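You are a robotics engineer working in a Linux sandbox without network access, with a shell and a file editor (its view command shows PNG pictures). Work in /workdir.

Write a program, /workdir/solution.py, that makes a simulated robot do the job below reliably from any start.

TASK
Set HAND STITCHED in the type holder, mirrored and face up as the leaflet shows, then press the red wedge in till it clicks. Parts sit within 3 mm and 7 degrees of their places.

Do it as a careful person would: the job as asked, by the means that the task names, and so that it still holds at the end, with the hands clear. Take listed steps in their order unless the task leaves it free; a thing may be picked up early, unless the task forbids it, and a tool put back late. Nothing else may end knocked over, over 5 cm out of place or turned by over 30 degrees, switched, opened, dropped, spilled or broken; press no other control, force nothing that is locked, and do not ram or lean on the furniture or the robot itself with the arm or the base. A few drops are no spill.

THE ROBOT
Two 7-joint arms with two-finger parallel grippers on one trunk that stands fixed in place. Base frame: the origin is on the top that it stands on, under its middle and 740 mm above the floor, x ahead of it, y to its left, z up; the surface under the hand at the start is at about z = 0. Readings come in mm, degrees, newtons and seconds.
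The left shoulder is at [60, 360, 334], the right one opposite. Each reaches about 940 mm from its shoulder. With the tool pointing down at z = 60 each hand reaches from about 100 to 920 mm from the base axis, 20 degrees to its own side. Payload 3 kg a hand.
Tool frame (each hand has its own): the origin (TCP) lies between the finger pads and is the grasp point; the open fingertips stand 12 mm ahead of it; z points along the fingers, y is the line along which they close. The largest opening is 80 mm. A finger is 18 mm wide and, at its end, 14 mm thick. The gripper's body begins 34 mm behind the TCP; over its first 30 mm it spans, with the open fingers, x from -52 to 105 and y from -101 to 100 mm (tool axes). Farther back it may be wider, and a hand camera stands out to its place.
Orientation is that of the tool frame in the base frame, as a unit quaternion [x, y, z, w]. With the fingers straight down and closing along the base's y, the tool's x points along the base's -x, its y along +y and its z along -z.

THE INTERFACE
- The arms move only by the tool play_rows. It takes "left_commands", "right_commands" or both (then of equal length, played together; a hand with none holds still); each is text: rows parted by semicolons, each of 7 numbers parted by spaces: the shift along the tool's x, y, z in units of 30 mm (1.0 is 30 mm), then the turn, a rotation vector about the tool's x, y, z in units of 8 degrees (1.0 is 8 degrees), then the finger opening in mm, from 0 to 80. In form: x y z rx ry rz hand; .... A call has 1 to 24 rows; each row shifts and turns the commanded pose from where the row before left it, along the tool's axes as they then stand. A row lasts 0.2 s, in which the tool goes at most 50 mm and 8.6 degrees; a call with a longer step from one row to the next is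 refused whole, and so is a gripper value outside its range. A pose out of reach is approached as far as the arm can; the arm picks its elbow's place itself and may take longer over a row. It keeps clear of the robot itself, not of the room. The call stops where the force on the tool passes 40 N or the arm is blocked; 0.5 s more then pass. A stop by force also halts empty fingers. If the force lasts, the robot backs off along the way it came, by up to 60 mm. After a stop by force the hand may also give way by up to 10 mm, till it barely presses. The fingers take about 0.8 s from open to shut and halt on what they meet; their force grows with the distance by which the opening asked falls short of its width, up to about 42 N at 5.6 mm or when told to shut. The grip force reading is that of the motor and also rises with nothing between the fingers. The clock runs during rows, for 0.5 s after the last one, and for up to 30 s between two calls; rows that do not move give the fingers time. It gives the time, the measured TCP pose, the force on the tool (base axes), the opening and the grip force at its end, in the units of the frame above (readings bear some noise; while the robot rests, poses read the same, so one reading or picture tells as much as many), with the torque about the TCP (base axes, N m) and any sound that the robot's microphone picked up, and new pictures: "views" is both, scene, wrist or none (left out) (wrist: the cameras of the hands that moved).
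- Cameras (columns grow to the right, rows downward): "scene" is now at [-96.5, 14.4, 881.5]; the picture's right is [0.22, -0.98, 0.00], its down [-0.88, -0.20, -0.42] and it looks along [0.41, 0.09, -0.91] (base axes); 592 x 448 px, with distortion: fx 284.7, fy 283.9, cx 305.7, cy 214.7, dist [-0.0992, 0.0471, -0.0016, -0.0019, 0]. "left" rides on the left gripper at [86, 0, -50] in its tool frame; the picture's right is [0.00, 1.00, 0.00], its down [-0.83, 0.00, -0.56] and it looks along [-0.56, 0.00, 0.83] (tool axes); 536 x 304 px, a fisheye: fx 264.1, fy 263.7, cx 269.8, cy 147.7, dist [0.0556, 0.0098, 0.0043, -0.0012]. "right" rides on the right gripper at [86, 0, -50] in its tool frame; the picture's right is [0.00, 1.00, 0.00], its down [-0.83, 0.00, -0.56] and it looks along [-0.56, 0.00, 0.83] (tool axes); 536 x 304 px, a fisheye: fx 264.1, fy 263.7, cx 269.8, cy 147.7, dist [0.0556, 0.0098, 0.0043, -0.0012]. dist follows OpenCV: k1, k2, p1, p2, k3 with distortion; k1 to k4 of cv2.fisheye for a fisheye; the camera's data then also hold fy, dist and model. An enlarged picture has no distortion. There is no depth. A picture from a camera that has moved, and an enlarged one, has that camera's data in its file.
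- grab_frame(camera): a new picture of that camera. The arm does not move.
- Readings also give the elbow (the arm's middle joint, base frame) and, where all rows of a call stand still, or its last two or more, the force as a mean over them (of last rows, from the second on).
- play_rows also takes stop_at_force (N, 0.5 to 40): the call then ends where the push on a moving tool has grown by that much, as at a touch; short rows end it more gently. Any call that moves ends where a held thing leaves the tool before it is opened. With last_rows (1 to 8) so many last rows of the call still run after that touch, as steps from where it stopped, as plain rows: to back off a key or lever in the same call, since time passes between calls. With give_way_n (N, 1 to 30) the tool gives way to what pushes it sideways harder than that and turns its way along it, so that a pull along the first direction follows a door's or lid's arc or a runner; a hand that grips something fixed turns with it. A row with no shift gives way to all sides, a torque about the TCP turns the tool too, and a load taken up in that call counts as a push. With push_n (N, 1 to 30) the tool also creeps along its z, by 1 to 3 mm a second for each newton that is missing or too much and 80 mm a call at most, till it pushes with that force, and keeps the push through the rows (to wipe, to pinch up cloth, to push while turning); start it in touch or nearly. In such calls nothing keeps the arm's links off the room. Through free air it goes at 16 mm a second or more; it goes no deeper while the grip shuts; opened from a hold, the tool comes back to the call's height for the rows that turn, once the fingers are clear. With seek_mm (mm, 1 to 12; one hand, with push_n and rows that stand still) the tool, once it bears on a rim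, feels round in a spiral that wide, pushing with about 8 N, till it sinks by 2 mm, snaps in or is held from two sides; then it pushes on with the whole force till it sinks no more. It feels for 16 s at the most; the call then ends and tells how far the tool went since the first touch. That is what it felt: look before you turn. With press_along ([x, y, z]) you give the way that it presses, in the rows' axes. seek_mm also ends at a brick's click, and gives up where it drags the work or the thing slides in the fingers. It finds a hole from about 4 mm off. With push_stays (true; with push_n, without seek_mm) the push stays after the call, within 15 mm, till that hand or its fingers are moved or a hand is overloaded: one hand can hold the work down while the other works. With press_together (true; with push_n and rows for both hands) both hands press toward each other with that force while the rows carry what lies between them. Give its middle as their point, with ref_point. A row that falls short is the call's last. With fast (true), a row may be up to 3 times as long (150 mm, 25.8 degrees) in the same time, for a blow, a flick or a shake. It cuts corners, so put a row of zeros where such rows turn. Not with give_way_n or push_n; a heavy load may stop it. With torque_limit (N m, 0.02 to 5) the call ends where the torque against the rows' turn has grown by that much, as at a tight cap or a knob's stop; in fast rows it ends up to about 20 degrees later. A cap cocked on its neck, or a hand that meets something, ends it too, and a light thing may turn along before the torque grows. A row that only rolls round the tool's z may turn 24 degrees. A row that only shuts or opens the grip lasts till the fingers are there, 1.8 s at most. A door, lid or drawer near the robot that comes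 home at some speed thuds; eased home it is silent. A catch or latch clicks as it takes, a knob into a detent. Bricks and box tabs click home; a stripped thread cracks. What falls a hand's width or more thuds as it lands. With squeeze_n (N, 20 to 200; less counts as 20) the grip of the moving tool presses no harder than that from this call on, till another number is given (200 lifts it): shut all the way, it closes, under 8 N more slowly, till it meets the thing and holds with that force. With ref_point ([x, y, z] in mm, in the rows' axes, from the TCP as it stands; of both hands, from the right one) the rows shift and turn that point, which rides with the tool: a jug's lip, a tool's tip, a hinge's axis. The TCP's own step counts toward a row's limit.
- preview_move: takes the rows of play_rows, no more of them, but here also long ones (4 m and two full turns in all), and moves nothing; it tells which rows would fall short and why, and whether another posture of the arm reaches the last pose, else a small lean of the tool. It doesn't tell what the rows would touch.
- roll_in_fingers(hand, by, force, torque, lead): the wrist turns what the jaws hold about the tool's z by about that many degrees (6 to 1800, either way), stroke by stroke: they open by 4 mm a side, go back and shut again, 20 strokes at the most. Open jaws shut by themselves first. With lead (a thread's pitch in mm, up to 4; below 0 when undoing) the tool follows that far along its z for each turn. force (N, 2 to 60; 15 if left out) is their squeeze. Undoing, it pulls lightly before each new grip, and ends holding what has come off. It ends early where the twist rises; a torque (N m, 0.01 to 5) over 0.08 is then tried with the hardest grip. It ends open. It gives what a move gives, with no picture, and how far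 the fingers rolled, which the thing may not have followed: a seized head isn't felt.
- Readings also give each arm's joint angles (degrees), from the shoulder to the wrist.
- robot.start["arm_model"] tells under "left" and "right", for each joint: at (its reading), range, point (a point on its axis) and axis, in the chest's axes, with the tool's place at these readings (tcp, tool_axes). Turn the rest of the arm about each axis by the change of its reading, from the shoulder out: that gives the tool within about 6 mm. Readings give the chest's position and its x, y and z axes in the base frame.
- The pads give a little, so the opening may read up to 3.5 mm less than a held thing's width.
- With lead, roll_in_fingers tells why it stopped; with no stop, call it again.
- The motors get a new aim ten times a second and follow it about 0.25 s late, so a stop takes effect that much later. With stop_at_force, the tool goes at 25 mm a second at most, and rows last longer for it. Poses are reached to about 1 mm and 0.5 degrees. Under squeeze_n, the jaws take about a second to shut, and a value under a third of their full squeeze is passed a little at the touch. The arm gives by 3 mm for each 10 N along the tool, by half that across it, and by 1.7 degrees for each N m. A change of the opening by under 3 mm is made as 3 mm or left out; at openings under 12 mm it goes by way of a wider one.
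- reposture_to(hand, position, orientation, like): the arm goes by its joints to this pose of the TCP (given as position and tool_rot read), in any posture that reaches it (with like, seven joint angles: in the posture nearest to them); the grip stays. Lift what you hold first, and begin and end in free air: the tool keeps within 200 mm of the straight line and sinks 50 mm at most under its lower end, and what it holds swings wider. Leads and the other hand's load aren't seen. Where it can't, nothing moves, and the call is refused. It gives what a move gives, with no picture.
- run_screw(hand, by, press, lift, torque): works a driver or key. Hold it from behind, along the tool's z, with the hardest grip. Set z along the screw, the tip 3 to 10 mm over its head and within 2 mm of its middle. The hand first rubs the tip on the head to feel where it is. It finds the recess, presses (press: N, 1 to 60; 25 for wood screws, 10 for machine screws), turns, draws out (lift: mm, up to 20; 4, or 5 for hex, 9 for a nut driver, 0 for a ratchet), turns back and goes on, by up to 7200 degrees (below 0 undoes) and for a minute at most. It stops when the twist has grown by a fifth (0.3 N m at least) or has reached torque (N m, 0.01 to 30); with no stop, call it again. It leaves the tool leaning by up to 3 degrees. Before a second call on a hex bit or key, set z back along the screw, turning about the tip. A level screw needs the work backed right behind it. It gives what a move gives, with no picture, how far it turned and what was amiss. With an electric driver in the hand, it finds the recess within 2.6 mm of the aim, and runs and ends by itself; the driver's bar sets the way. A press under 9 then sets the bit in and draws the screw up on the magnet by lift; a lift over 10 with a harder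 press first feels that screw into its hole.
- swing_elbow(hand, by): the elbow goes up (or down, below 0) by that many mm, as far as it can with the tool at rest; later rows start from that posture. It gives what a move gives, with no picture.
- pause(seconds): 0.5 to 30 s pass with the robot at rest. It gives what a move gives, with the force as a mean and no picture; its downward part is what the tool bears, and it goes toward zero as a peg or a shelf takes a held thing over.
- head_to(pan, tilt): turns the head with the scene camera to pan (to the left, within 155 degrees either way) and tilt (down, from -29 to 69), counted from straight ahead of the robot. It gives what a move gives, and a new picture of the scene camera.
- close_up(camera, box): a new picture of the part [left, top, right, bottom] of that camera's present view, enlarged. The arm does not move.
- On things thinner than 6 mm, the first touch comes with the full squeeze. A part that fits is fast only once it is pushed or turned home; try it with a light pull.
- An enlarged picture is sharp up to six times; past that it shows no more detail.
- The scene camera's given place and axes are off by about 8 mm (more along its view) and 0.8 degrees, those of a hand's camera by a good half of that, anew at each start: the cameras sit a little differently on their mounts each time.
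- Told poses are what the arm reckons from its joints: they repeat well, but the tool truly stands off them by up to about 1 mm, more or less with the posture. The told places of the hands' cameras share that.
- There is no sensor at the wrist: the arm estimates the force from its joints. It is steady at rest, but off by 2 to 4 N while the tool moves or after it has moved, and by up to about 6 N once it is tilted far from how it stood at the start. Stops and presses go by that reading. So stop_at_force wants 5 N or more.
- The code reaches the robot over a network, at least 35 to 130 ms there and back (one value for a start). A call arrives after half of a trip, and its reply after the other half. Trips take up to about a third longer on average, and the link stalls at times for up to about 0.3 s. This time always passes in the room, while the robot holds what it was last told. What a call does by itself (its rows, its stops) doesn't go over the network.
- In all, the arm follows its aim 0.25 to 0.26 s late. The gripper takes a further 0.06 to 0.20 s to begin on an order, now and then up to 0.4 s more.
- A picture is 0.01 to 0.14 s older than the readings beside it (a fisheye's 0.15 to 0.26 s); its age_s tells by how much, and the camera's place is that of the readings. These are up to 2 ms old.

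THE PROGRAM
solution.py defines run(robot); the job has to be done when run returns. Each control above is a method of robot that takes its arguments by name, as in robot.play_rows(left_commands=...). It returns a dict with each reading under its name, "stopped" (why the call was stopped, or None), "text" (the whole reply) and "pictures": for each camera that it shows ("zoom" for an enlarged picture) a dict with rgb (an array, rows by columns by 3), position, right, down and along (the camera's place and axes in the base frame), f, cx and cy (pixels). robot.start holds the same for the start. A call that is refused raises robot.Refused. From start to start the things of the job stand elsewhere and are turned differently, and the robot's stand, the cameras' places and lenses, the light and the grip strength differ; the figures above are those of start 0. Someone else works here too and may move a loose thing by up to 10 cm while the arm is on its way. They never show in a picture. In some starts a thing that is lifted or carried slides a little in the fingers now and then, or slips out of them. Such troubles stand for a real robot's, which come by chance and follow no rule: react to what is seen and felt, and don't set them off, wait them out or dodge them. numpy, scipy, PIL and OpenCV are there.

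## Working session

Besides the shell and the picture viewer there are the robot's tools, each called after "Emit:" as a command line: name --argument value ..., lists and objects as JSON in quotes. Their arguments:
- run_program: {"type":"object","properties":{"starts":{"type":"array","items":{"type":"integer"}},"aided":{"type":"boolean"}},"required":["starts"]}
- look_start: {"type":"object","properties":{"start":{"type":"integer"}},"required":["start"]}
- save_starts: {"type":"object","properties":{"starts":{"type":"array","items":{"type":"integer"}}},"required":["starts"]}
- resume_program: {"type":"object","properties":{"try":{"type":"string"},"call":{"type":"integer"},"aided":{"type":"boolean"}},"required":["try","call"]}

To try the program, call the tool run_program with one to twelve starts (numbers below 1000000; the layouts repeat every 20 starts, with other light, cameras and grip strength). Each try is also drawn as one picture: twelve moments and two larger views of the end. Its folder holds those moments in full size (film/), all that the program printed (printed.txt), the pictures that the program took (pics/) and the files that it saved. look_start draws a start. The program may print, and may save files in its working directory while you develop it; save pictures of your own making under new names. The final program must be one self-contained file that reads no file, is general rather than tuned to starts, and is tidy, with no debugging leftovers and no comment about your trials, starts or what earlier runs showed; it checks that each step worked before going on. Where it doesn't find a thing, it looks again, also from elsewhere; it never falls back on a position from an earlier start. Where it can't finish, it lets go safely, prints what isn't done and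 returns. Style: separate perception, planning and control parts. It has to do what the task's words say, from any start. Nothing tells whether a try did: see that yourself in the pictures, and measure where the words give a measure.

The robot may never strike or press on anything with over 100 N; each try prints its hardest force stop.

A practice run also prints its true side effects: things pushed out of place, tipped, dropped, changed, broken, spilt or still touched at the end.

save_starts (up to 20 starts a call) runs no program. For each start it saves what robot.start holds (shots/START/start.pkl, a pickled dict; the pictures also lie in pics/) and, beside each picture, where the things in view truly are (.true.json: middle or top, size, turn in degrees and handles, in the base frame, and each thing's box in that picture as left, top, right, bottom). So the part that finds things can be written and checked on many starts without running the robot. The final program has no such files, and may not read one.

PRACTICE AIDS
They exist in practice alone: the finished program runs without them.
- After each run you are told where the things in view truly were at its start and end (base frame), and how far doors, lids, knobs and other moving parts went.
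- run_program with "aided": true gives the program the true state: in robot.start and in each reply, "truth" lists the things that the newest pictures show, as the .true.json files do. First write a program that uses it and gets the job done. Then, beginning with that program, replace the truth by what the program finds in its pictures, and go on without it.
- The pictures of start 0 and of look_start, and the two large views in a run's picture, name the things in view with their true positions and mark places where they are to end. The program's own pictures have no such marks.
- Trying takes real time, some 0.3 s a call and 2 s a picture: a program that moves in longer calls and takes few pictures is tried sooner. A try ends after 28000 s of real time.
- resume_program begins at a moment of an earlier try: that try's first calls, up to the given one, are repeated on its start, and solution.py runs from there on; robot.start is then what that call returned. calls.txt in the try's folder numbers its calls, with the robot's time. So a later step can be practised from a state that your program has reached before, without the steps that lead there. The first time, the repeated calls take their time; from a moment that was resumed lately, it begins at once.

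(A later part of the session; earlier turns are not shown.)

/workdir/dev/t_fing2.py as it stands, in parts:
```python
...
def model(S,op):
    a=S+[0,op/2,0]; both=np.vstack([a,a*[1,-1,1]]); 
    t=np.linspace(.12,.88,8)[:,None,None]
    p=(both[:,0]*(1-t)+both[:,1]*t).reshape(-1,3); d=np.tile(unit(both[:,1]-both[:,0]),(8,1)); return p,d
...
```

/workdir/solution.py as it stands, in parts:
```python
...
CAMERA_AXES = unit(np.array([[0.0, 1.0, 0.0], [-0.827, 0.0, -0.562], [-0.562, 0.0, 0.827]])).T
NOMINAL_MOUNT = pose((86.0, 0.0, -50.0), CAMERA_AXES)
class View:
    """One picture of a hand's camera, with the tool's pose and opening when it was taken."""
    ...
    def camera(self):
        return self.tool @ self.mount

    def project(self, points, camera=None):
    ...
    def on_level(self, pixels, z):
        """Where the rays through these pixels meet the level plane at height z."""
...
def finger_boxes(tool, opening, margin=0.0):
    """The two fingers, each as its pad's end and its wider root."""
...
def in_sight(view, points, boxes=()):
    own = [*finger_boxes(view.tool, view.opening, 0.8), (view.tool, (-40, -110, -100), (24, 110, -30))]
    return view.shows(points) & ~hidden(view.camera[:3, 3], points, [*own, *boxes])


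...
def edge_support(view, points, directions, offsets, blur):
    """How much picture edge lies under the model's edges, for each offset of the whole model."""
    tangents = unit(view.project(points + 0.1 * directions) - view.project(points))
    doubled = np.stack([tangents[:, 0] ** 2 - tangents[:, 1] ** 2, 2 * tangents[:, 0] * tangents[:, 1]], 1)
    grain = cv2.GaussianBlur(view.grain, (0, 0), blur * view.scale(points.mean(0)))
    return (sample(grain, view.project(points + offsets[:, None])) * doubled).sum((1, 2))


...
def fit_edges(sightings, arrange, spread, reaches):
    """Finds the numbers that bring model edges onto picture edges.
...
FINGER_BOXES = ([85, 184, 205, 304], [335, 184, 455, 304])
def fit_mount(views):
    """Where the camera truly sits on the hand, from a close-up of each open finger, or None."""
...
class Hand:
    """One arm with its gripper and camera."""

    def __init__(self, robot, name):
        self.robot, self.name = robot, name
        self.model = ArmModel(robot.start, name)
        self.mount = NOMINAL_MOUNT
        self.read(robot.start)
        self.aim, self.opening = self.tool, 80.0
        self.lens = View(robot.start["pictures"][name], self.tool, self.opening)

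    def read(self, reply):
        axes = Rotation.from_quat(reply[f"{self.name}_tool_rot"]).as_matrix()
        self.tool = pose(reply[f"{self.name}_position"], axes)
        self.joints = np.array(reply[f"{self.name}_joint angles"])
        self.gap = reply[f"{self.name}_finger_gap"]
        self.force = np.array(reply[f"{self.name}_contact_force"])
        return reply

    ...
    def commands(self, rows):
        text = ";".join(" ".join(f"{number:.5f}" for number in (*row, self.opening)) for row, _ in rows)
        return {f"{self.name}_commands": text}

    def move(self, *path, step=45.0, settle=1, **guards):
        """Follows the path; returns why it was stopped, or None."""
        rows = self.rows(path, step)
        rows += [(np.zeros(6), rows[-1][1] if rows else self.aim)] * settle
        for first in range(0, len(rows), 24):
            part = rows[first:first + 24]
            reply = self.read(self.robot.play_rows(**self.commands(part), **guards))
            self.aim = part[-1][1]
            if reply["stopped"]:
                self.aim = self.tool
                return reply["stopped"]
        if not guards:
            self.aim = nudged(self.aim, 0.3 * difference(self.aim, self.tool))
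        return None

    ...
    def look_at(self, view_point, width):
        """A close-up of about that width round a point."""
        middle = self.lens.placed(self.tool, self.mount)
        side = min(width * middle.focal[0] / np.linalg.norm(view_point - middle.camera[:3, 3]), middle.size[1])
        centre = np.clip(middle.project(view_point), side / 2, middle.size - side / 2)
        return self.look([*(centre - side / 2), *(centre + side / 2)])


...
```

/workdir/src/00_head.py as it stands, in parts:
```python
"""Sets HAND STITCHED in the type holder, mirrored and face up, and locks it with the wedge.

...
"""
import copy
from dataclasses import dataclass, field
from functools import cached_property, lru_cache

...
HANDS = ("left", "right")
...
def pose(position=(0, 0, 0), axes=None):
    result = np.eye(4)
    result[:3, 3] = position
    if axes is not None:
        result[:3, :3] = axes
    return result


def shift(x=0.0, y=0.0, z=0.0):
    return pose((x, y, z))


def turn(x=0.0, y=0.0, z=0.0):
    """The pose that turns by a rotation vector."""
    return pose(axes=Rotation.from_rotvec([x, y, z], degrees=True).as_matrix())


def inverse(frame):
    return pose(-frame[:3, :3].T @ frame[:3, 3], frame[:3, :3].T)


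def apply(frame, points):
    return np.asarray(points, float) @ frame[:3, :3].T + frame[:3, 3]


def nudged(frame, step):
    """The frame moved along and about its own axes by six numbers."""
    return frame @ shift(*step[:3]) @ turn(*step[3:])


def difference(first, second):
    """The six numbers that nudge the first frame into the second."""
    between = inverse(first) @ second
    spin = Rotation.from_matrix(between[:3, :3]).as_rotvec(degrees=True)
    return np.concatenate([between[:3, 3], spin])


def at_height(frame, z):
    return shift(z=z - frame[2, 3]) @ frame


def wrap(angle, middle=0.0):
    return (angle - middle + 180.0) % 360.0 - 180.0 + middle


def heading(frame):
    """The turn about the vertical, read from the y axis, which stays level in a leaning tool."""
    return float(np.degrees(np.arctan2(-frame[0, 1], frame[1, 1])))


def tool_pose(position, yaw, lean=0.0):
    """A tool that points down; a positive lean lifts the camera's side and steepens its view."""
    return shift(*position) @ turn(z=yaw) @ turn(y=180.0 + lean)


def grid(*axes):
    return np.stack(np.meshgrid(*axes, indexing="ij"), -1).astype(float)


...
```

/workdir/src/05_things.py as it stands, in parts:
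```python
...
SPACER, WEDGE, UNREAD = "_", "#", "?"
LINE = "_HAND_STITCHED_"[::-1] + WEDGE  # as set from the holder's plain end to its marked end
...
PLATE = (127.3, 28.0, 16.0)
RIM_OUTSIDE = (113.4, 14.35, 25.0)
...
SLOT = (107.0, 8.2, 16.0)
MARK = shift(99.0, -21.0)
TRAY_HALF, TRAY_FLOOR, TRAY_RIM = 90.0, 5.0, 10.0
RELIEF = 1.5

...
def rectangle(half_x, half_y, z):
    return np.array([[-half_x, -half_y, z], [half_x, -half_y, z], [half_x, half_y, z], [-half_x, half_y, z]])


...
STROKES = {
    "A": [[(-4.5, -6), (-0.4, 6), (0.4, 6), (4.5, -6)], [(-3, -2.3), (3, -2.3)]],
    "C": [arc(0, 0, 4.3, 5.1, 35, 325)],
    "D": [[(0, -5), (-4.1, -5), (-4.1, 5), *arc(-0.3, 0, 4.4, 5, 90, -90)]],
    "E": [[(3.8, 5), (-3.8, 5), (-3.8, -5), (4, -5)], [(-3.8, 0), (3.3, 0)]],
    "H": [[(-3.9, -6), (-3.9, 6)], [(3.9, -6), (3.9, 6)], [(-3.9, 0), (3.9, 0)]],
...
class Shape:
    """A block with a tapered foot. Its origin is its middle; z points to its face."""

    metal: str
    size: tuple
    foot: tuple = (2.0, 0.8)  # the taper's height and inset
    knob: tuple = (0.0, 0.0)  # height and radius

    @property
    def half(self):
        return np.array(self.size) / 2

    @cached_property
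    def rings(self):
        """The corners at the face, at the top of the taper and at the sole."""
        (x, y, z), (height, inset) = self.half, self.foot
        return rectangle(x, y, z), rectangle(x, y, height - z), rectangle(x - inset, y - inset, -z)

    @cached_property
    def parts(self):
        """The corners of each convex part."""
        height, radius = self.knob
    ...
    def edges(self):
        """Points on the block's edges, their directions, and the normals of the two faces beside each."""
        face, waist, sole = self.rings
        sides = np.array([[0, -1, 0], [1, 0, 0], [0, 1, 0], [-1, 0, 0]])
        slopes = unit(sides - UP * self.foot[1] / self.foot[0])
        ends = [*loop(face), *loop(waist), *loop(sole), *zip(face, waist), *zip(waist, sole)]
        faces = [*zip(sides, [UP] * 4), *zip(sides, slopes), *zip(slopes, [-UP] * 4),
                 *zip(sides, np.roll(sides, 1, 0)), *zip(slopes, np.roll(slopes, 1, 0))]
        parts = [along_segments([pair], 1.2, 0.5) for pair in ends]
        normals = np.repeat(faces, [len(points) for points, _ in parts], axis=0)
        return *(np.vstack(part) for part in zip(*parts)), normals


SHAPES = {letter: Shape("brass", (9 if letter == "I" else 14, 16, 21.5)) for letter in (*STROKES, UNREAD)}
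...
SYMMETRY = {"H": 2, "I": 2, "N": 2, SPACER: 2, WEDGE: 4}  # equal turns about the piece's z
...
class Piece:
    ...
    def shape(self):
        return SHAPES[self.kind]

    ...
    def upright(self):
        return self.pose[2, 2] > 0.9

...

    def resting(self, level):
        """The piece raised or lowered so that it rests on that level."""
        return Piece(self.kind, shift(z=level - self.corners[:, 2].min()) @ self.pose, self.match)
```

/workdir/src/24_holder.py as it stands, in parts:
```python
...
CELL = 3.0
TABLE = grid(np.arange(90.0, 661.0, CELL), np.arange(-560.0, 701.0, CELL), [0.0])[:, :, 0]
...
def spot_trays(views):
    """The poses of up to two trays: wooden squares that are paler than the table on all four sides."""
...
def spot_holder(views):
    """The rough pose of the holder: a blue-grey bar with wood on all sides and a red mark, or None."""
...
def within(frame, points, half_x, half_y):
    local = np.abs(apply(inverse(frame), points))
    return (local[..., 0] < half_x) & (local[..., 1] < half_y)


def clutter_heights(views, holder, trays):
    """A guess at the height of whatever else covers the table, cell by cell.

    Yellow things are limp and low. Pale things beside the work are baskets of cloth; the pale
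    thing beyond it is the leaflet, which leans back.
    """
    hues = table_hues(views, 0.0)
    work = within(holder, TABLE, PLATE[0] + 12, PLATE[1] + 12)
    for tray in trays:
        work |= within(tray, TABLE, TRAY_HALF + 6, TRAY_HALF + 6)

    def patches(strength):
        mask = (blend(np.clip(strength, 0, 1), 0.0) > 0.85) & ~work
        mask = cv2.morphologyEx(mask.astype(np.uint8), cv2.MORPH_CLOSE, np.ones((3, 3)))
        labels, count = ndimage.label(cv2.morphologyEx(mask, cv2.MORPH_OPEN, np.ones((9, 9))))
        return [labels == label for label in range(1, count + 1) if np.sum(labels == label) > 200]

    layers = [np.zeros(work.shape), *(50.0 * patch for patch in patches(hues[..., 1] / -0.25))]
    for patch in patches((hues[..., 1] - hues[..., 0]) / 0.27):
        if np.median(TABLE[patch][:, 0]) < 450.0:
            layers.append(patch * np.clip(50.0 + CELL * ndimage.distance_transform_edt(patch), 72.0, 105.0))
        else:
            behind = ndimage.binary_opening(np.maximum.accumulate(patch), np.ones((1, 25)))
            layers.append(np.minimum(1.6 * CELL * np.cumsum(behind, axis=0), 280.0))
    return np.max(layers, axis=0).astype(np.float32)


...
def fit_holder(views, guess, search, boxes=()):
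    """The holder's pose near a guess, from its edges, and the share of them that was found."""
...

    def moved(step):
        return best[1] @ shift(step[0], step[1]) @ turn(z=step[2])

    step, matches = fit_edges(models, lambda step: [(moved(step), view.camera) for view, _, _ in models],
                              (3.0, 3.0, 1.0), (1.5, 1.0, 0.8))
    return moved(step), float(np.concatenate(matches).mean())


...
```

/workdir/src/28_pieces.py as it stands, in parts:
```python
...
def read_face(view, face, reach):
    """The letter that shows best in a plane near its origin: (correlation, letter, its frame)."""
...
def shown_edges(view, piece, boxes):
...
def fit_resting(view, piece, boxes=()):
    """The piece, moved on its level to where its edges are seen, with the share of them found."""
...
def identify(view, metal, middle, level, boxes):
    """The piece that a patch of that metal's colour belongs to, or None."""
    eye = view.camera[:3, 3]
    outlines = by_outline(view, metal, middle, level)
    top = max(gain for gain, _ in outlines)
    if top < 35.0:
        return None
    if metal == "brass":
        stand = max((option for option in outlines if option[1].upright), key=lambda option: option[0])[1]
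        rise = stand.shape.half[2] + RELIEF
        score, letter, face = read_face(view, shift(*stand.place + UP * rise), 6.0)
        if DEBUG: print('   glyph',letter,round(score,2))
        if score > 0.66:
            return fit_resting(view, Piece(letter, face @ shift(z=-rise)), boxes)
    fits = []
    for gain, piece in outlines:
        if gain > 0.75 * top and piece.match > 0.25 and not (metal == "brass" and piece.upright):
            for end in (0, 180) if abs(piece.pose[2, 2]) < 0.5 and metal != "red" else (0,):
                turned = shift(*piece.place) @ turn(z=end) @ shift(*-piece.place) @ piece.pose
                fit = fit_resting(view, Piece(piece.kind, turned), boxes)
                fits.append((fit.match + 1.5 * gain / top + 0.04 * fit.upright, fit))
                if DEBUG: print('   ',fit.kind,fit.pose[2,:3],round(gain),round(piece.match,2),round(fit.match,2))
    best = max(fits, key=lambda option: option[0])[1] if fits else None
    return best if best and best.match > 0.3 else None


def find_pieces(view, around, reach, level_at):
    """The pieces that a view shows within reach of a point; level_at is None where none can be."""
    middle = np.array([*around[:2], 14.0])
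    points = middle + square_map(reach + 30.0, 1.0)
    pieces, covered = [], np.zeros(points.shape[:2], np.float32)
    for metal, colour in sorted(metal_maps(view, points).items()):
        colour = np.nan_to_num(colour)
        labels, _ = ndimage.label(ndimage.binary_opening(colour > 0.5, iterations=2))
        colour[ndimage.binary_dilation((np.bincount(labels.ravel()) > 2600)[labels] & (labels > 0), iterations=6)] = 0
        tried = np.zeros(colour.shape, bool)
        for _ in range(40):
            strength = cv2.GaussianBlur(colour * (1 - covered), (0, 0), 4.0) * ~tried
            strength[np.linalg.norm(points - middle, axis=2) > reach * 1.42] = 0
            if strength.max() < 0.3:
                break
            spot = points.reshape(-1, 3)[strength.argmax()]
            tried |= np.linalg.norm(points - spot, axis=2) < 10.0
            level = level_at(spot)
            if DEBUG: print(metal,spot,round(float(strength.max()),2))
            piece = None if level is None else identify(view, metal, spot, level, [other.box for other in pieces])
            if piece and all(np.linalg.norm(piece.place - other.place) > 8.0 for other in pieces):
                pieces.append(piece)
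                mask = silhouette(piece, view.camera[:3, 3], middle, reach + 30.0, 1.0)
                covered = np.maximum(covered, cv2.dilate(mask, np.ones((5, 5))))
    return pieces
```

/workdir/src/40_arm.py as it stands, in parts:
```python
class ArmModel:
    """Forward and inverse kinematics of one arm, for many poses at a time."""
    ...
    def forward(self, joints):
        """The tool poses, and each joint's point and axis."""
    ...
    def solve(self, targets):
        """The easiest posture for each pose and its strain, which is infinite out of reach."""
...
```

```bash
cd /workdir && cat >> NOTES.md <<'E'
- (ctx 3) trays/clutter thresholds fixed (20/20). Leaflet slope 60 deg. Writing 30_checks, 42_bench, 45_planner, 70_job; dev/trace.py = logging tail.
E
python - <<'E'
p='src/24_holder.py'; s=open(p).read()
s=s.replace("np.minimum(1.6 * CELL","np.minimum(1.75 * CELL")
open(p,'w').write(s)
p='src/28_pieces.py'; s=open(p).read()
s=''.join(l for l in s.splitlines(True) if 'if DEBUG' not in l)
s=s.replace("""            if piece and all(np.linalg.norm(piece.place - other.place) > 8.0 for other in pieces):
""","""            whole = piece and in_sight(view, piece.corners).all()
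            if whole and all(np.linalg.norm(piece.place - other.place) > 8.0 for other in pieces):
""")
s=s.replace('''    def moved(step):
        return shift(*piece.place + [step[0], step[1], 0]) @ turn(z=step[2]) @ shift(*-piece.place) @ piece.pose

    step, (matches,) = fit_edges([(view, points, directions)], lambda step: [(moved(step), view.camera)],
                                 (1.5, 1.5, 6.0), (1.6, 1.0, 0.6))
    return Piece(piece.kind, moved(step), float(matches.mean()))
''','''    def moved(step):
        return piece.moved(shift(step[0], step[1]) @ turn(z=step[2])).pose

    step, (matches,) = fit_edges([(view, points, directions)], lambda step: [(moved(step), view.camera)],
                                 (1.5, 1.5, 6.0), (1.6, 1.0, 0.6))
    return Piece(piece.kind, moved(step), float(matches.mean()))
''')
s=s.replace('''                turned = shift(*piece.place) @ turn(z=end) @ shift(*-piece.place) @ piece.pose
                fit = fit_resting(view, Piece(piece.kind, turned), boxes)
''','''                fit = fit_resting(view, piece.moved(turn(z=end)), boxes)
''')
open(p,'w').write(s)
p='src/05_things.py'; s=open(p).read()
s=s.replace('''    def resting(self, level):
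        """The piece raised or lowered so that it rests on that level."""
        return Piece(self.kind, shift(z=level - self.corners[:, 2].min()) @ self.pose, self.match)
''','''    def moved(self, step):
        """The piece shifted, and turned about its middle, in the outer frame's axes."""
        return Piece(self.kind, shift(*self.place) @ step @ shift(*-self.place) @ self.pose, self.match)

    def seen_from(self, frame):
        return Piece(self.kind, inverse(frame) @ self.pose, self.match)

    def carried_by(self, frame):
        return Piece(self.kind, frame @ self.pose, self.match)

    def resting(self, level):
        """The piece raised or lowered so that it rests on that level."""
        return self.moved(shift(z=level - self.foot))

    def twins(self):
        """The poses in which the piece looks the same."""
        return [self.pose @ turn(z=angle) for angle in range(0, 360, 360 // SYMMETRY.get(self.kind, 1))]


def line_piece(index):
    """A piece of the line in the holder's frame, when the line is pushed up to the plain end."""
    widths = [SHAPES[kind].size[0] for kind in LINE]
    x = WEDGE_PLACE if LINE[index] == WEDGE else sum(widths[:index]) + widths[index] / 2 - SLOT[0]
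    return Piece(LINE[index], shift(x)).resting(SLOT[2])
''')
s=s.replace('''    @property
    def box(self):''','''    @property
    def foot(self):
        return self.corners[:, 2].min()

    @property
    def box(self):''')
s=s.replace("MARK = shift(99.0, -21.0)\n","MARK = shift(99.0, -21.0)\nWEDGE_PLACE = 99.3\n")
s=s.replace("foot: tuple = (2.0, 0.8)  # the taper's height and inset","taper: tuple = (2.0, 0.8)  # height and inset").replace("= self.half, self.foot","= self.half, self.taper").replace("self.foot[1] / self.foot[0]","self.taper[1] / self.taper[0]")
open(p,'w').write(s)
E
cat > src/30_checks.py <<'E'
# ======================================================================================
# Perception: checking a piece where it is expected
# ======================================================================================


def find_again(view, piece, boxes):
    """A loose piece as a close view shows it, in the like pose nearest to the expected; or None."""
    middle = view.on_level(view.project(piece.place), piece.foot + 10.0)
    found = identify(view, piece.shape.metal, middle, piece.foot, boxes)
    if found is None or found.kind != piece.kind:
        return None
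    count = 1 if abs(piece.pose[2, 2]) < 0.5 else SYMMETRY.get(piece.kind, 2)
    turned = [found.moved(turn(z=angle)) for angle in range(0, 360, 360 // count)]
    found = min(turned, key=lambda other: np.linalg.norm(difference(piece.pose, other.pose)[3:]))
    return found if np.linalg.norm(difference(piece.pose, found.pose)[3:]) < 25.0 else None


def fit_held(view, held, play):
    """The piece between the fingers, in the tool's frame; it may have slid by about play (mm)."""
    view = view.placed(np.eye(4), view.mount)
    points, directions = shown_edges(view, held, ())
    if len(points) < 25:
        return Piece(held.kind, held.pose, 0.0)
    steps = np.arange(-2 * play, 2 * play + 0.1, 0.5)
    offsets = grid(steps, [0.0], steps).reshape(-1, 3)
    options = []
    for pitch in np.arange(-6 * play, 6 * play + 0.1, 3.0):
        frame = held.moved(turn(y=pitch)).pose
        support = edge_support(view, apply(frame, points), directions @ frame[:3, :3].T, offsets, 0.25)
        support -= 0.3 * (offsets**2).sum(1) / play**2 + 0.03 * (pitch / play) ** 2
        options.append((support.max(), shift(*offsets[support.argmax()]) @ frame))
    rough = Piece(held.kind, max(options, key=lambda option: option[0])[1])
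    points, directions = shown_edges(view, rough, ())

    def moved(step):
        return rough.moved(shift(*step[:3]) @ turn(y=step[3])).pose

    step, (matches,) = fit_edges([(view, points, directions)], lambda step: [(moved(step), view.camera)],
                                 (0.5, 0.3, 0.5, 2.0), (0.9, 0.5))
    return Piece(held.kind, moved(step), float(matches.mean()))


def find_set(view, holder, index, count):
    """The piece at that place of the line in the holder's frame, or None; count pieces are set."""
    piece = line_piece(index).carried_by(holder)
    boxes = [line_piece(other).carried_by(holder).box for other in range(count) if other != index]
    if piece.shape.metal == "brass":
        rise = piece.shape.half[2] + RELIEF
        score, letter, face = read_face(view, piece.pose @ shift(z=rise), 5.0)
        offset = difference(piece.pose @ shift(z=rise), face)
        if score < 0.55 or letter != piece.kind or abs(offset[1]) > 2.0 or abs(wrap(2 * offset[5])) > 24.0:
            return None
        return Piece(piece.kind, line_piece(index).pose @ shift(offset[0]), score)
    points, directions = shown_edges(view, piece, boxes)
    above = apply(piece.pose, points)[:, 2] > RIM_OUTSIDE[2]
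    steps = np.arange(-4.0, 6.1, 0.25)
    support = edge_support(view, apply(piece.pose, points[above]), directions[above] @ piece.pose[:3, :3].T,
                           np.outer(steps, holder[:3, 0]), 0.3)
    return Piece(piece.kind, line_piece(index).pose @ shift(steps[support.argmax()]), support.max() / above.sum())


E
cat > src/38_bench.py <<'E'
# ======================================================================================
# Planning: what is known, and what the arms can reach
# ======================================================================================


@dataclass
class Bench:
    """What is known to be on the table. The first count pieces of the line are set."""

    holder: np.ndarray
    trays: list
    clutter: np.ndarray
    loose: list = field(default_factory=list)
    count: int = 0

    @property
    def row(self):
        return [line_piece(index).carried_by(self.holder) for index in range(self.count)]

    def level_at(self, point):
        """The height of what a piece would rest on there, or None on clutter."""
        if within(self.holder, point, *PLATE[:2]):
            return PLATE[2]
        if any(within(tray, point, TRAY_HALF, TRAY_HALF) for tray in self.trays):
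            return TRAY_FLOOR
        cell = np.clip(np.round((point - TABLE[0, 0])[:2] / CELL).astype(int), 0, np.array(self.clutter.shape) - 1)
        return None if self.clutter[tuple(cell)] > 0 else 0.0

    def note(self, pieces):
        """Adds pieces that were seen; where one is known already, the clearer sighting stays."""
        for piece in pieces:
            if within(self.holder, piece.place, *SLOT[:2]) and any(
                    np.linalg.norm(piece.place - other.place) < 8.0 for other in self.row):
                continue
            same = [other for other in self.loose if np.linalg.norm((piece.place - other.place)[:2]) < 9.0]
            if all(piece.match > other.match for other in same):
                self.loose = [other for other in self.loose if other not in same] + [piece]

    def candidates(self, kind):
        """The loose pieces of that kind, or else those that may turn out to be."""
        known = [piece for piece in self.loose if piece.kind == kind]
        unread = [piece for piece in self.loose if piece.shape.metal == "brass" and not piece.upright]
        return known or (unread if SHAPES[kind].metal == "brass" else [])

    def missing(self):
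        """How many of the pieces still to be set have not been seen."""
        unread = sum(piece.kind == UNREAD for piece in self.loose)
        lack = Counter(LINE[self.count:]) - Counter(piece.kind for piece in self.loose)
        letters = sum(number for kind, number in lack.items() if kind in STROKES)
        return lack[SPACER] + lack[WEDGE] + max(0, letters - unread)


def box_surface(low, high, spacing):
    axes = [np.linspace(first, last, int(np.ceil((last - first) / spacing)) + 1) for first, last in zip(low, high)]
    points = grid(*axes).reshape(-1, 3)
    return points[((points == low) | (points == high)).any(1)]


# The gripper's body, its rear box, the camera and the wrist, in the tool's frame.
HAND_BOXES = (
    ((-22, -104, -56), (22, 104, -33)), ((-34, -104, -105), (34, 104, -56)), ((-56, -55, -88), (-22, 55, -46)),
    ((66, -24, -64), (97, 24, -47)), ((30, -24, -105), (112, 24, -63)), ((-48, -48, -250), (48, 48, -105)),
)


@lru_cache(maxsize=None)
def hand_points(opening):
    """Points all over the hand, in the tool's frame."""
    fingers = [apply(frame, box_surface(low, high, 4.0 if high[2] > 0 else 7.0))
               for frame, low, high in finger_boxes(np.eye(4), opening)]
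    return np.vstack(fingers + [box_surface(low, high, 11.0 if high[2] > -100 else 30.0) for low, high in HAND_BOXES])


class Terrain:
    """Height maps of the table in 1 mm cells: of the work itself, and of the roughly known rest."""

    CORNER, SIZE = np.array([-30.0, -620.0]), (780, 1400)
    ROOM = ((20.0, -515.0), (690.0, 760.0))  # the hands keep within this

    def __init__(self, bench, bases, without=None):
        heights = np.zeros(self.SIZE, np.float32)
        solids = [apply(tray, rectangle(half, half, top)) for tray in bench.trays
                  for half, top in ((TRAY_HALF + 1, TRAY_RIM), (TRAY_HALF - 6, TRAY_FLOOR))]
        solids += [apply(bench.holder, rectangle(*part)) for part in (PLATE, RIM_OUTSIDE)]
        solids += [piece.corners for piece in bench.row + bench.loose if piece is not without]
        for corners in solids:
            outline = cv2.convexHull(np.int32((corners[:, :2] - self.CORNER)[:, ::-1] * 16))
            cv2.fillConvexPoly(heights, outline, float(corners[:, 2].max()), shift=4)
        self.near, self.wide = self.grown(heights, 1), self.grown(heights, 4)
        rough = np.full(self.SIZE, 900.0, np.float32)
        low, high = self.cells(np.array(self.ROOM)).T
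        rough[low[0]:high[0], low[1]:high[1]] = 0.0
        clutter = np.kron(self.grown(bench.clutter, 4), np.ones((int(CELL),) * 2, np.float32))
        x, y = self.cells(TABLE[0, 0] - CELL / 2)
        part = rough[x:x + clutter.shape[0], y:y + clutter.shape[1]]
        np.maximum(part, clutter, out=part)
        for base in bases:
            cv2.circle(rough, self.cells(base)[::-1].tolist(), 90, 480.0, -1)
        self.rough = rough

    @staticmethod
    def grown(heights, cells):
        return cv2.dilate(heights, cv2.getStructuringElement(cv2.MORPH_ELLIPSE, (2 * cells + 1,) * 2))

    def cells(self, points):
        cells = np.clip(np.round(points[..., :2] - self.CORNER).astype(int), 0, np.array(self.SIZE) - 1)
        return np.moveaxis(cells, -1, 0)

    def clearances(self, tools, points):
        """For each tool pose, how high the points stay over the three maps: near, wide and rough."""
        tools = np.array(tools)
        placed = points @ tools[:, :3, :3].transpose(0, 2, 1) + tools[:, None, :3, 3]
        cells = tuple(self.cells(placed))
        return [(placed[..., 2] - heights[cells]).min(1) for heights in (self.near, self.wide, self.rough)]


E
python - <<'E'
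p='/workdir/src/00_head.py'; s=open(p).read()
s=s.replace("import copy\n","import copy\nfrom collections import Counter\n")
s=s.replace('''def tool_pose(''','''def upright(tool):
    """The tool at the same place and heading, without its lean."""
    return tool_pose(tool[:3, 3], heading(tool))


def tool_pose(''')
open(p,'w').write(s)
p='/workdir/src/40_arm.py'; s=open(p).read()
s=s.rstrip('\n')+'''

    def lowest_joint(self, joints):
        """How high the lowest of the elbow and wrist joints is."""
        return self.forward(np.atleast_2d(joints))[1][:, 2:, 2].min(1)

    def sweep(self, here, roll, path, step):
        """Poses in steps from here through the path; the tool yaws the way that its roll allows."""
        poses = []
        for goal in path:
            bearings = [np.arctan2(*(end[:2, 3] - self.shoulder[:2])[::-1]) for end in (here, goal)]
            swept = np.degrees(bearings[1] - bearings[0])
            yaw = wrap(heading(goal) - heading(here))
            if abs(yaw) + abs(swept) > 20.0:
                yaw = wrap(yaw, swept - self.sense * (self.limits[6].mean() - roll))
            roll += self.sense * (swept - yaw)
            tilt = difference(turn(z=yaw) @ here, goal)[3:]
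            travel = goal[:3, 3] - here[:3, 3]
            count = int(np.ceil(max(np.linalg.norm(travel) / step, np.hypot(yaw, np.linalg.norm(tilt)) / 8.0) - 1e-6))
            for part in np.arange(1, count + 1) / max(count, 1):
                poses.append(pose(here[:3, 3] + travel * part, (turn(z=yaw * part) @ here @ turn(*tilt * part))[:3, :3]))
            here = goal
        return poses


'''
open(p,'w').write(s)
E
cat > src/45_planner.py <<'E'
# ======================================================================================
# Planning: views, grips and routes
# ======================================================================================

GRIP_HEIGHT = 23.0  # of the TCP over the foot of a standing piece, which keeps the fingers over the rim
FINGER_ROOM = 9.0  # the fingers open by this much more than a piece's width
HOVER = 48.0  # the height over a grip from which the hand looks at it
TUMBLES = ((45.0, -35.0), (-30.0, 50.0))  # the leans at which a piece is taken up and put down


def looking_at(point, yaw, lean, distance):
    """The tool pose whose camera has that point in its middle."""
    tool = tool_pose((0, 0, 0), yaw, lean)
    return shift(*(point - apply(tool @ NOMINAL_MOUNT, [0, 0, distance]))) @ tool


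def width_in(tool, piece):
    return float(np.ptp(piece.seen_from(tool).corners[:, 1]))


def level_yaws(piece):
    """The tool's four yaws at which the fingers close square on a resting piece."""
    axis = piece.pose[:3, np.abs(piece.pose[2, :3]).argmin()]
    return np.degrees(np.arctan2(axis[1], axis[0])) + np.arange(0.0, 360.0, 90.0)


@dataclass
class Carry:
    """One piece taken up at one tool pose and put down at another; sets: into the line."""

    cost: float
    hand: str
    piece: Piece
    pick: np.ndarray
    put: np.ndarray
    sets: bool = False

    @property
    def opening(self):
        return round(width_in(self.pick, self.piece) + FINGER_ROOM)


class Planner:
    """Chooses hands and poses. A cost under about 1 is easy; an infinite one is impossible."""

    def __init__(self, arms):
        self.arms = arms
        self.bench = None
        self.failures = []  # (hand, tool pose) at which something went wrong

    def terrain(self, without=None):
        return Terrain(self.bench, [arm.shoulder for arm in self.arms.values()], without)

    def costs(self, hand, tools, opening, terrain):
        """The cost of each pose: the arm's strain and how near the hand comes to other things."""
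        near, wide, rough = terrain.clearances(tools, hand_points(opening))
        costs = np.where(near > 1.0, 1.0 * (wide < 1.5) + np.clip(1.0 - rough / 15.0, 0, None) ** 2, np.inf)
        costs[rough < -30.0] = np.inf
        free = np.flatnonzero(np.isfinite(costs))
        if len(free):
            joints, strain = self.arms[hand].solve([tools[index] for index in free])
            costs[free] += strain + np.exp((150.0 - self.arms[hand].lowest_joint(joints)) / 15.0)
        for name, failed in self.failures:
            if name == hand:
                costs += [2.0 * (np.abs(difference(failed, tool)) < 20.0).all() for tool in tools]
        return np.where(costs < 8.0, costs, np.inf)

    def view(self, point, distance, busy):
        """The hand and the tool pose for a steep look at a point, or None."""
        leans = [(yaw, lean) for lean in (30.0, 15.0) for yaw in range(0, 360, 15)]
        tools = [looking_at(point, yaw, lean, distance) for yaw, lean in leans]
        terrain, options = self.terrain(), []
        for hand in HANDS:
            costs = self.costs(hand, tools, 80, terrain) + [0.02 * (30.0 - lean) for _, lean in leans]
            options.append((costs.min() + 0.4 * (hand != busy), hand, tools[costs.argmin()]))
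        cost, hand, tool = min(options, key=lambda option: option[0])
        return (hand, tool) if np.isfinite(cost) else None

    def settings(self, piece):
        """The ways to carry a standing piece straight into its place in the line.

        The fingers are wider than the piece, so they take it off its middle, clear of its neighbour.
        """
        goal = line_piece(self.bench.count).carried_by(self.bench.holder)
        aside = 9.7 - piece.shape.half[0] if self.bench.count else 0.0
        grips = [tool_pose((aside, 0, GRIP_HEIGHT - piece.shape.half[2]), yaw) for yaw in (0.0, 180.0)]
        pairs = [(twin @ grip, goal.pose @ grip) for twin in piece.twins() for grip in grips]
        opening, terrain = round(piece.shape.size[1] + FINGER_ROOM), self.terrain(piece)
        options = []
        for hand in HANDS:
            picks = self.costs(hand, [pick for pick, _ in pairs], opening, terrain)
            puts = self.costs(hand, [shift(5.0 * goal.pose[0, 0], 5.0 * goal.pose[1, 0], 1.0) @ put
                                     for _, put in pairs], opening, terrain)
            options += [Carry(cost, hand, piece, *pair, True) for cost, pair in zip(picks + puts, pairs)]
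        return options

    def free_spots(self, piece, terrain):
        """Points with room round them, as near to the piece as that allows, and a cost for each."""
        spots = grid(np.arange(230.0, 421.0, 20.0), np.arange(-300.0, 401.0, 20.0), [0.0]).reshape(-1, 3)
        cells = tuple(terrain.cells(spots))
        spots[:, 2] = terrain.near[cells]
        taken = (terrain.near > TRAY_FLOOR) | (terrain.rough > 0)
        room = cv2.distanceTransform(np.uint8(~taken), cv2.DIST_L2, 5)[cells]
        costs = np.where(room > 25.0, np.clip(1 - room / 60.0, 0, 1) + np.linalg.norm(spots - piece.place, axis=1) / 600, np.inf)
        chosen = []
        while len(chosen) < 12 and np.isfinite(costs.min()):
            chosen.append((costs.min(), spots[costs.argmin()]))
            costs[np.linalg.norm(spots - chosen[-1][1], axis=1) < 35.0] = np.inf
        return chosen

    def put_downs(self, piece, grips):
        """The ways to take a piece up by one of the grips (tool pose, later lean) and put it down elsewhere."""
        terrain, options = self.terrain(piece), []
        spots = self.free_spots(piece, terrain)
        for hand in HANDS:
            usable = [(self.costs(hand, [pick], round(width_in(pick, piece) + FINGER_ROOM), terrain)[0], pick, lean)
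                      for pick, lean in grips]
            for cost, pick, lean in sorted(usable, key=lambda grip: grip[0])[:2]:
                if not (spots and np.isfinite(cost)):
                    continue
                held, puts, extra = piece.seen_from(pick), [], []
                for spot_cost, spot in spots:
                    for yaw in heading(pick) + np.arange(0.0, 360.0, 30.0):
                        tool = tool_pose((0, 0, 0), yaw, lean)
                        there = held.carried_by(tool)
                        puts.append(shift(*spot - [*there.place[:2], there.foot]) @ tool)
                        extra.append(cost + spot_cost + abs(wrap(yaw - heading(pick))) / 900.0)
                costs = self.costs(hand, puts, round(width_in(pick, piece) + FINGER_ROOM), terrain) + extra
                options += [Carry(total, hand, piece, pick, put) for total, put in zip(costs, puts)]
        return options

    def tumbles(self, piece):
        """The ways to turn a piece by about a right angle, toward standing, between two leans of the hand."""
        grips, top = [], piece.corners[:, 2].max()
        for yaw in level_yaws(piece):
            ahead = turn(z=yaw)[:3, 0]
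            for lean, later in TUMBLES:
                down = -np.sign(lean) * ahead
                if down @ piece.pose[:3, 2] < -0.5 or piece.pose[2, 2] < -0.5:
                    end = ((piece.corners - piece.place) @ down).max()
                    point = piece.place + down * (end - min(22.0, 2 * end + 6.0))
                    grips.append((tool_pose((*point[:2], max(piece.foot + 17.5, top - 2.0)), yaw, lean), later))
        return self.put_downs(piece, grips)

    def transfers(self, piece):
        """The ways to move a piece to a free spot as it stands or lies."""
        height = max(piece.foot + 14.5, min(piece.corners[:, 2].max(), piece.foot + GRIP_HEIGHT))
        grips = [(tool_pose((*piece.place[:2], height), yaw) @ shift(aside), 0.0)
                 for yaw in level_yaws(piece) for aside in (0.0, -5.0, 5.0)]
        return self.put_downs(piece, grips)

    def advances(self, piece):
        options = self.settings(piece) if piece.upright else self.tumbles(piece)
        return sorted((carry for carry in options if np.isfinite(carry.cost)), key=lambda carry: carry.cost)

    def detour(self, piece):
        """The best transfer after which the piece can be advanced, or None."""
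        options = []
        for carry in sorted(self.transfers(piece), key=lambda carry: carry.cost)[:40:4]:
            if np.isfinite(carry.cost) and len(options) < 3:
                before = piece.pose
                piece.pose = carry.put @ inverse(carry.pick) @ before
                options += [replace(carry, cost=carry.cost + then.cost + 1.0) for then in self.advances(piece)[:1]]
                piece.pose = before
        return min(options, key=lambda carry: carry.cost, default=None)

    def next_carry(self, busy):
        """The best step toward setting the next piece of the line, or None."""
        pieces = self.bench.candidates(LINE[self.bench.count])
        options = [carry for piece in pieces for carry in self.advances(piece)[:4]]
        if min((carry.cost for carry in options), default=np.inf) > 3.0:
            options += filter(None, map(self.detour, pieces))
        return min(options, key=lambda carry: carry.cost + 0.3 * (carry.hand != busy) - 2.0 * carry.piece.upright,
                   default=None)

    def route(self, hand, start, roll, goal, opening, held=None):
        """Poses that lead to the goal over everything, as low as that can be done."""
        terrain, points = self.terrain(), hand_points(opening)
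        if held:
            points = np.vstack([points, box_surface(*held.box[1:], 4.0) @ held.pose[:3, :3].T + held.place])
        inward = shift((300.0 - (start[0, 3] + goal[0, 3]) / 2), 0.0) @ pose((start[:3, 3] + goal[:3, 3]) / 2)
        options = []
        for height in (0.0, 90.0, 120.0, 160.0, 220.0, 300.0):
            first, last = (at_height(end, max(end[2, 3], height)) for end in (start, goal))
            middle = (*inward[:2, 3], max(height, min(start[2, 3], goal[2, 3])))
            for turning in ([], [tool_pose(middle, heading(start)), tool_pose(middle, heading(goal))]):
                path = [first, upright(first), *turning, upright(last), last, goal]
                _, wide, rough = terrain.clearances(self.arms[hand].sweep(start, roll, path, 15.0), points)
                ends = terrain.clearances([start, goal], points)
                lack = max(min(6.0, ends[1].min()) - wide.min(), min(10.0, ends[2].min()) - rough.min())
                if lack < 0.5:
                    return path
                options.append((lack, path))
        return min(options, key=lambda option: option[0])[1]


E
sed -i 's/from dataclasses import dataclass, field/from dataclasses import dataclass, field, replace/' src/00_head.py
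cat > src/60_control.py <<'E'
# ======================================================================================
# Control
# ======================================================================================


class Trouble(Exception):
    """A step did not go as planned, so the table has to be looked over again."""


class Hand:
    """One arm with its gripper and camera."""

    def __init__(self, robot, name):
        self.robot, self.name = robot, name
        self.model = ArmModel(robot.start, name)
        self.mount = NOMINAL_MOUNT
        self.held = None  # the piece between the fingers, in the tool's frame
        self.heard = ""
        self.read(robot.start)
        self.aim, self.opening = self.tool, 80
        self.lens = View(robot.start["pictures"][name], self.tool, self.opening)

    def read(self, reply):
        axes = Rotation.from_quat(reply[f"{self.name}_tool_rot"]).as_matrix()
        self.tool = pose(reply[f"{self.name}_position"], axes)
        self.joints = np.array(reply[f"{self.name}_joint angles"])
        self.gap = reply[f"{self.name}_finger_gap"]
        self.force = np.array(reply[f"{self.name}_contact_force"])
        self.heard += str(reply.get("heard") or "")
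        return reply

    def move(self, *path, step=45.0, settle=1, **guards):
        """Follows the path; returns why it was stopped, or None."""
        poses = self.model.sweep(self.aim, self.joints[6], path, step)
        poses += (poses[-1:] or [self.aim]) * settle
        for first in range(0, len(poses), 24):
            part = [self.aim] + poses[first:first + 24]
            rows = [(*difference(here, there) / [30, 30, 30, 8, 8, 8], self.opening) for here, there in zip(part, part[1:])]
            text = ";".join(" ".join(f"{number:.5f}" for number in row) for row in rows)
            stopped = self.read(self.robot.play_rows(**{f"{self.name}_commands": text}, **guards))["stopped"]
            self.aim = self.tool if stopped else part[-1]
            if self.held and self.gap < np.ptp(self.held.corners[:, 1]) - 4.0:
                self.held = None
                raise Trouble("a piece slipped out of the fingers")
            if stopped:
                return stopped
        return None

    def travel(self, *path, step=45.0):
        """Moves through free air, and makes sure that the tool arrives."""
        for _ in range(3):
            stopped = self.move(*path, step=step)
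            if stopped:
                raise Trouble(f"the {self.name} arm was stopped: {stopped}")
            error = difference(self.aim, self.tool)
            if np.abs(error).max() < 1.5:
                self.aim = nudged(self.aim, 0.3 * error)
                return
            self.aim, path = self.tool, path[-1:]
        raise Trouble(f"the {self.name} arm falls short")

    def grip(self, opening):
        """Opens or shuts the fingers and waits for them."""
        self.opening = opening
        self.move(settle=4)

    def park(self):
        """Rises to a resting pose in front of the shoulder, with the elbow up."""
        rest = tool_pose((390.0, self.model.shoulder[1], 540.0), 0.0)
        raised = at_height(self.aim, max(self.aim[2, 3], 330.0 if self.aim[0, 3] > 470.0 else 220.0))
        self.move(raised, upright(raised), rest)
        (easiest,), _ = self.model.solve([rest])
        if np.abs(self.joints - easiest).max() > 35.0 and self.tool[2, 3] > 350.0:
            with suppress(self.robot.Refused):
                self.read(self.robot.reposture_to(hand=self.name, position=rest[:3, 3].tolist(),
                                                  orientation=[0, 1, 0, 0], like=easiest.tolist()))
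        self.aim = self.tool

    def look(self, box=None):
        if box is None:
            picture = self.robot.grab_frame(camera=self.name)["pictures"][self.name]
        else:
            picture = self.robot.close_up(camera=self.name, box=[int(edge) for edge in box])["pictures"]["zoom"]
        axes = np.array([picture["right"], picture["down"], picture["along"]]).T @ CAMERA_AXES.T
        tool = pose(self.tool[:3, 3], Rotation.from_matrix(axes).as_matrix())
        return View(picture, tool, self.gap, self.mount)

    def look_at(self, point, width):
        """A close-up of about that width round a point."""
        whole = self.lens.placed(self.tool, self.mount)
        side = min(width * whole.focal[0] / np.linalg.norm(point - whole.camera[:3, 3]), whole.size[1])
        centre = np.clip(whole.project(point), side / 2, whole.size - side / 2)
        return self.look([*(centre - side / 2), *(centre + side / 2)])


E
sed -i 's/from collections import Counter/from collections import Counter\nfrom contextlib import suppress/' src/00_head.py
cat > src/70_job.py <<'E'
# ======================================================================================
# The job
# ======================================================================================

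HELD_BOX = [205, 174, 335, 304]  # the part of a hand's picture that shows the piece in the fingers
SLOT_BOX = [175, 114, 365, 304]  # and the part that also shows what lies under it
ENTRY_GAP = 3.0  # a piece goes into the slot this far from its neighbour, and is then slid up to it


class Typesetter:
    """Does the job with one hand at a time, while the other one rests."""

    def __init__(self, robot):
        self.hands = {name: Hand(robot, name) for name in HANDS}
        self.planner = Planner({name: hand.model for name, hand in self.hands.items()})
        self.busy = None
        self.origin = None  # the held piece as it stood before it was taken up
        self.last_seen = np.array([300.0, 0.0, 0.0])
        self.locked = False

    @property
    def bench(self):
        return self.planner.bench

    def use(self, name):
        if self.busy not in (None, name):
            self.hands[self.busy].park()
        self.busy = name
        return self.hands[name]

    def go(self, hand, goal):
        opening = round(max(hand.opening, hand.gap))
        try:
            hand.travel(*self.planner.route(hand.name, hand.aim, hand.joints[6], goal, opening, hand.held))
        except Trouble:
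            self.planner.failures.append((hand.name, goal))
            raise

    # ---- Looking round ----

    def prepare(self):
        """Rests both hands, and finds how each camera sits on its hand."""
        for hand in self.hands.values():
            hand.park()
        for hand in self.hands.values():
            for yaw in (0.0, 30.0, -30.0):
                hand.travel(looking_at(np.array([300.0, 0.8 * hand.model.shoulder[1], 0.0]), yaw, 25.0, 400.0))
                mount = fit_mount([hand.look(box) for box in FINGER_BOXES])
                if mount is not None:
                    hand.mount = mount
                    break
            hand.park()

    def overview(self, offset):
        """Wide pictures of the table from both hands."""
        views = []
        for name, side in zip(HANDS, (1, -1)):
            hand = self.use(name)
            hand.opening = 80
            hand.park()
            for point, yaw, lean in (((300, 55 + 240 * side, 0), 0, 28), ((330, 55 + 20 * side, 0), -40 * side, 20)):
                hand.travel(looking_at(point + offset, yaw, lean, 400.0))
                views.append(hand.look())
        return views

    def look_down(self, point, distance):
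        """Brings a camera over a point; returns its hand, or None where no hand can get there."""
        choice = self.planner.view(point, distance, self.busy)
        if choice is None:
            return None
        hand = self.use(choice[0])
        hand.opening = 80
        self.go(hand, choice[1])
        return hand

    def search(self, point, reach):
        """Notes the loose pieces within reach of a point."""
        point = np.array([*point[:2], 20.0])
        hand = self.look_down(point, 260.0)
        if hand:
            view = hand.look_at(point, 2 * reach + 30.0)
            self.bench.note(find_pieces(view, point, reach, self.bench.level_at))

    def read_line(self):
        """Measures the holder and counts the pieces that stand in their places."""
        bench = self.bench
        hand = self.look_down(bench.holder[:3, 3], 300.0)
        if hand is None:
            raise Trouble("the holder is out of reach")
        views = [hand.look_at(apply(bench.holder, [x, 0, 25]), 160.0) for x in (-60, 60)]
        bench.holder, match = fit_holder(views, bench.holder, 8.0)
        if match < 0.35:
            raise Trouble("the holder is not where it seemed to be")
        count = 0
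        while count < len(LINE):
            found = find_set(views[int(line_piece(count).place[0] > 0)], bench.holder, count, count + 1)
            if found is None or found.match < 0.4:
                break
            count += 1
        bench.count = count

    def survey(self):
        """Finds the holder, the trays and all pieces that are still needed."""
        for offset in np.array([(0, 0, 0), (-40, 50, 0), (40, -50, 0)], float):
            views = self.overview(offset)
            holder = spot_holder(views)
            if holder is not None:
                break
        else:
            raise Trouble("the holder is not to be seen")
        trays = spot_trays(views)
        self.planner.bench = Bench(holder, trays, clutter_heights(views, holder, trays))
        self.read_line()
        if self.bench.count < len(LINE):
            for tray in trays:
                self.search(tray[:3, 3], 95.0)
        tiles = grid([200.0, 310.0, 420.0], np.arange(-440.0, 560.0, 110.0), [0.0]).reshape(-1, 3)
        for tile in [self.last_seen, *sorted(tiles, key=lambda tile: np.linalg.norm(tile - self.last_seen))]:
            if self.bench.missing() and self.bench.level_at(tile) is not None:
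                self.search(tile, 75.0)

    # ---- Handling ----

    def lower(self, hand, tool, lead_in, force):
        """Comes straight down to a pose from that far over it; returns how far short it was stopped."""
        if hand.model.lowest_joint(hand.joints)[0] - (hand.tool[2, 3] - tool[2, 3]) < 105.0:
            self.planner.failures.append((hand.name, tool))
            raise Trouble("the arm would come too near the table")
        stopped = hand.move(shift(z=lead_in) @ tool, tool, step=8.0, stop_at_force=force)
        return hand.tool[2, 3] - tool[2, 3] if stopped else 0.0

    def let_go(self, hand):
        """Opens the fingers and rises clear of the piece."""
        width, hand.held = hand.gap, None
        hand.grip(round(width + FINGER_ROOM))
        hand.travel(shift(z=HOVER) @ hand.aim, step=20.0)

    def take(self, carry):
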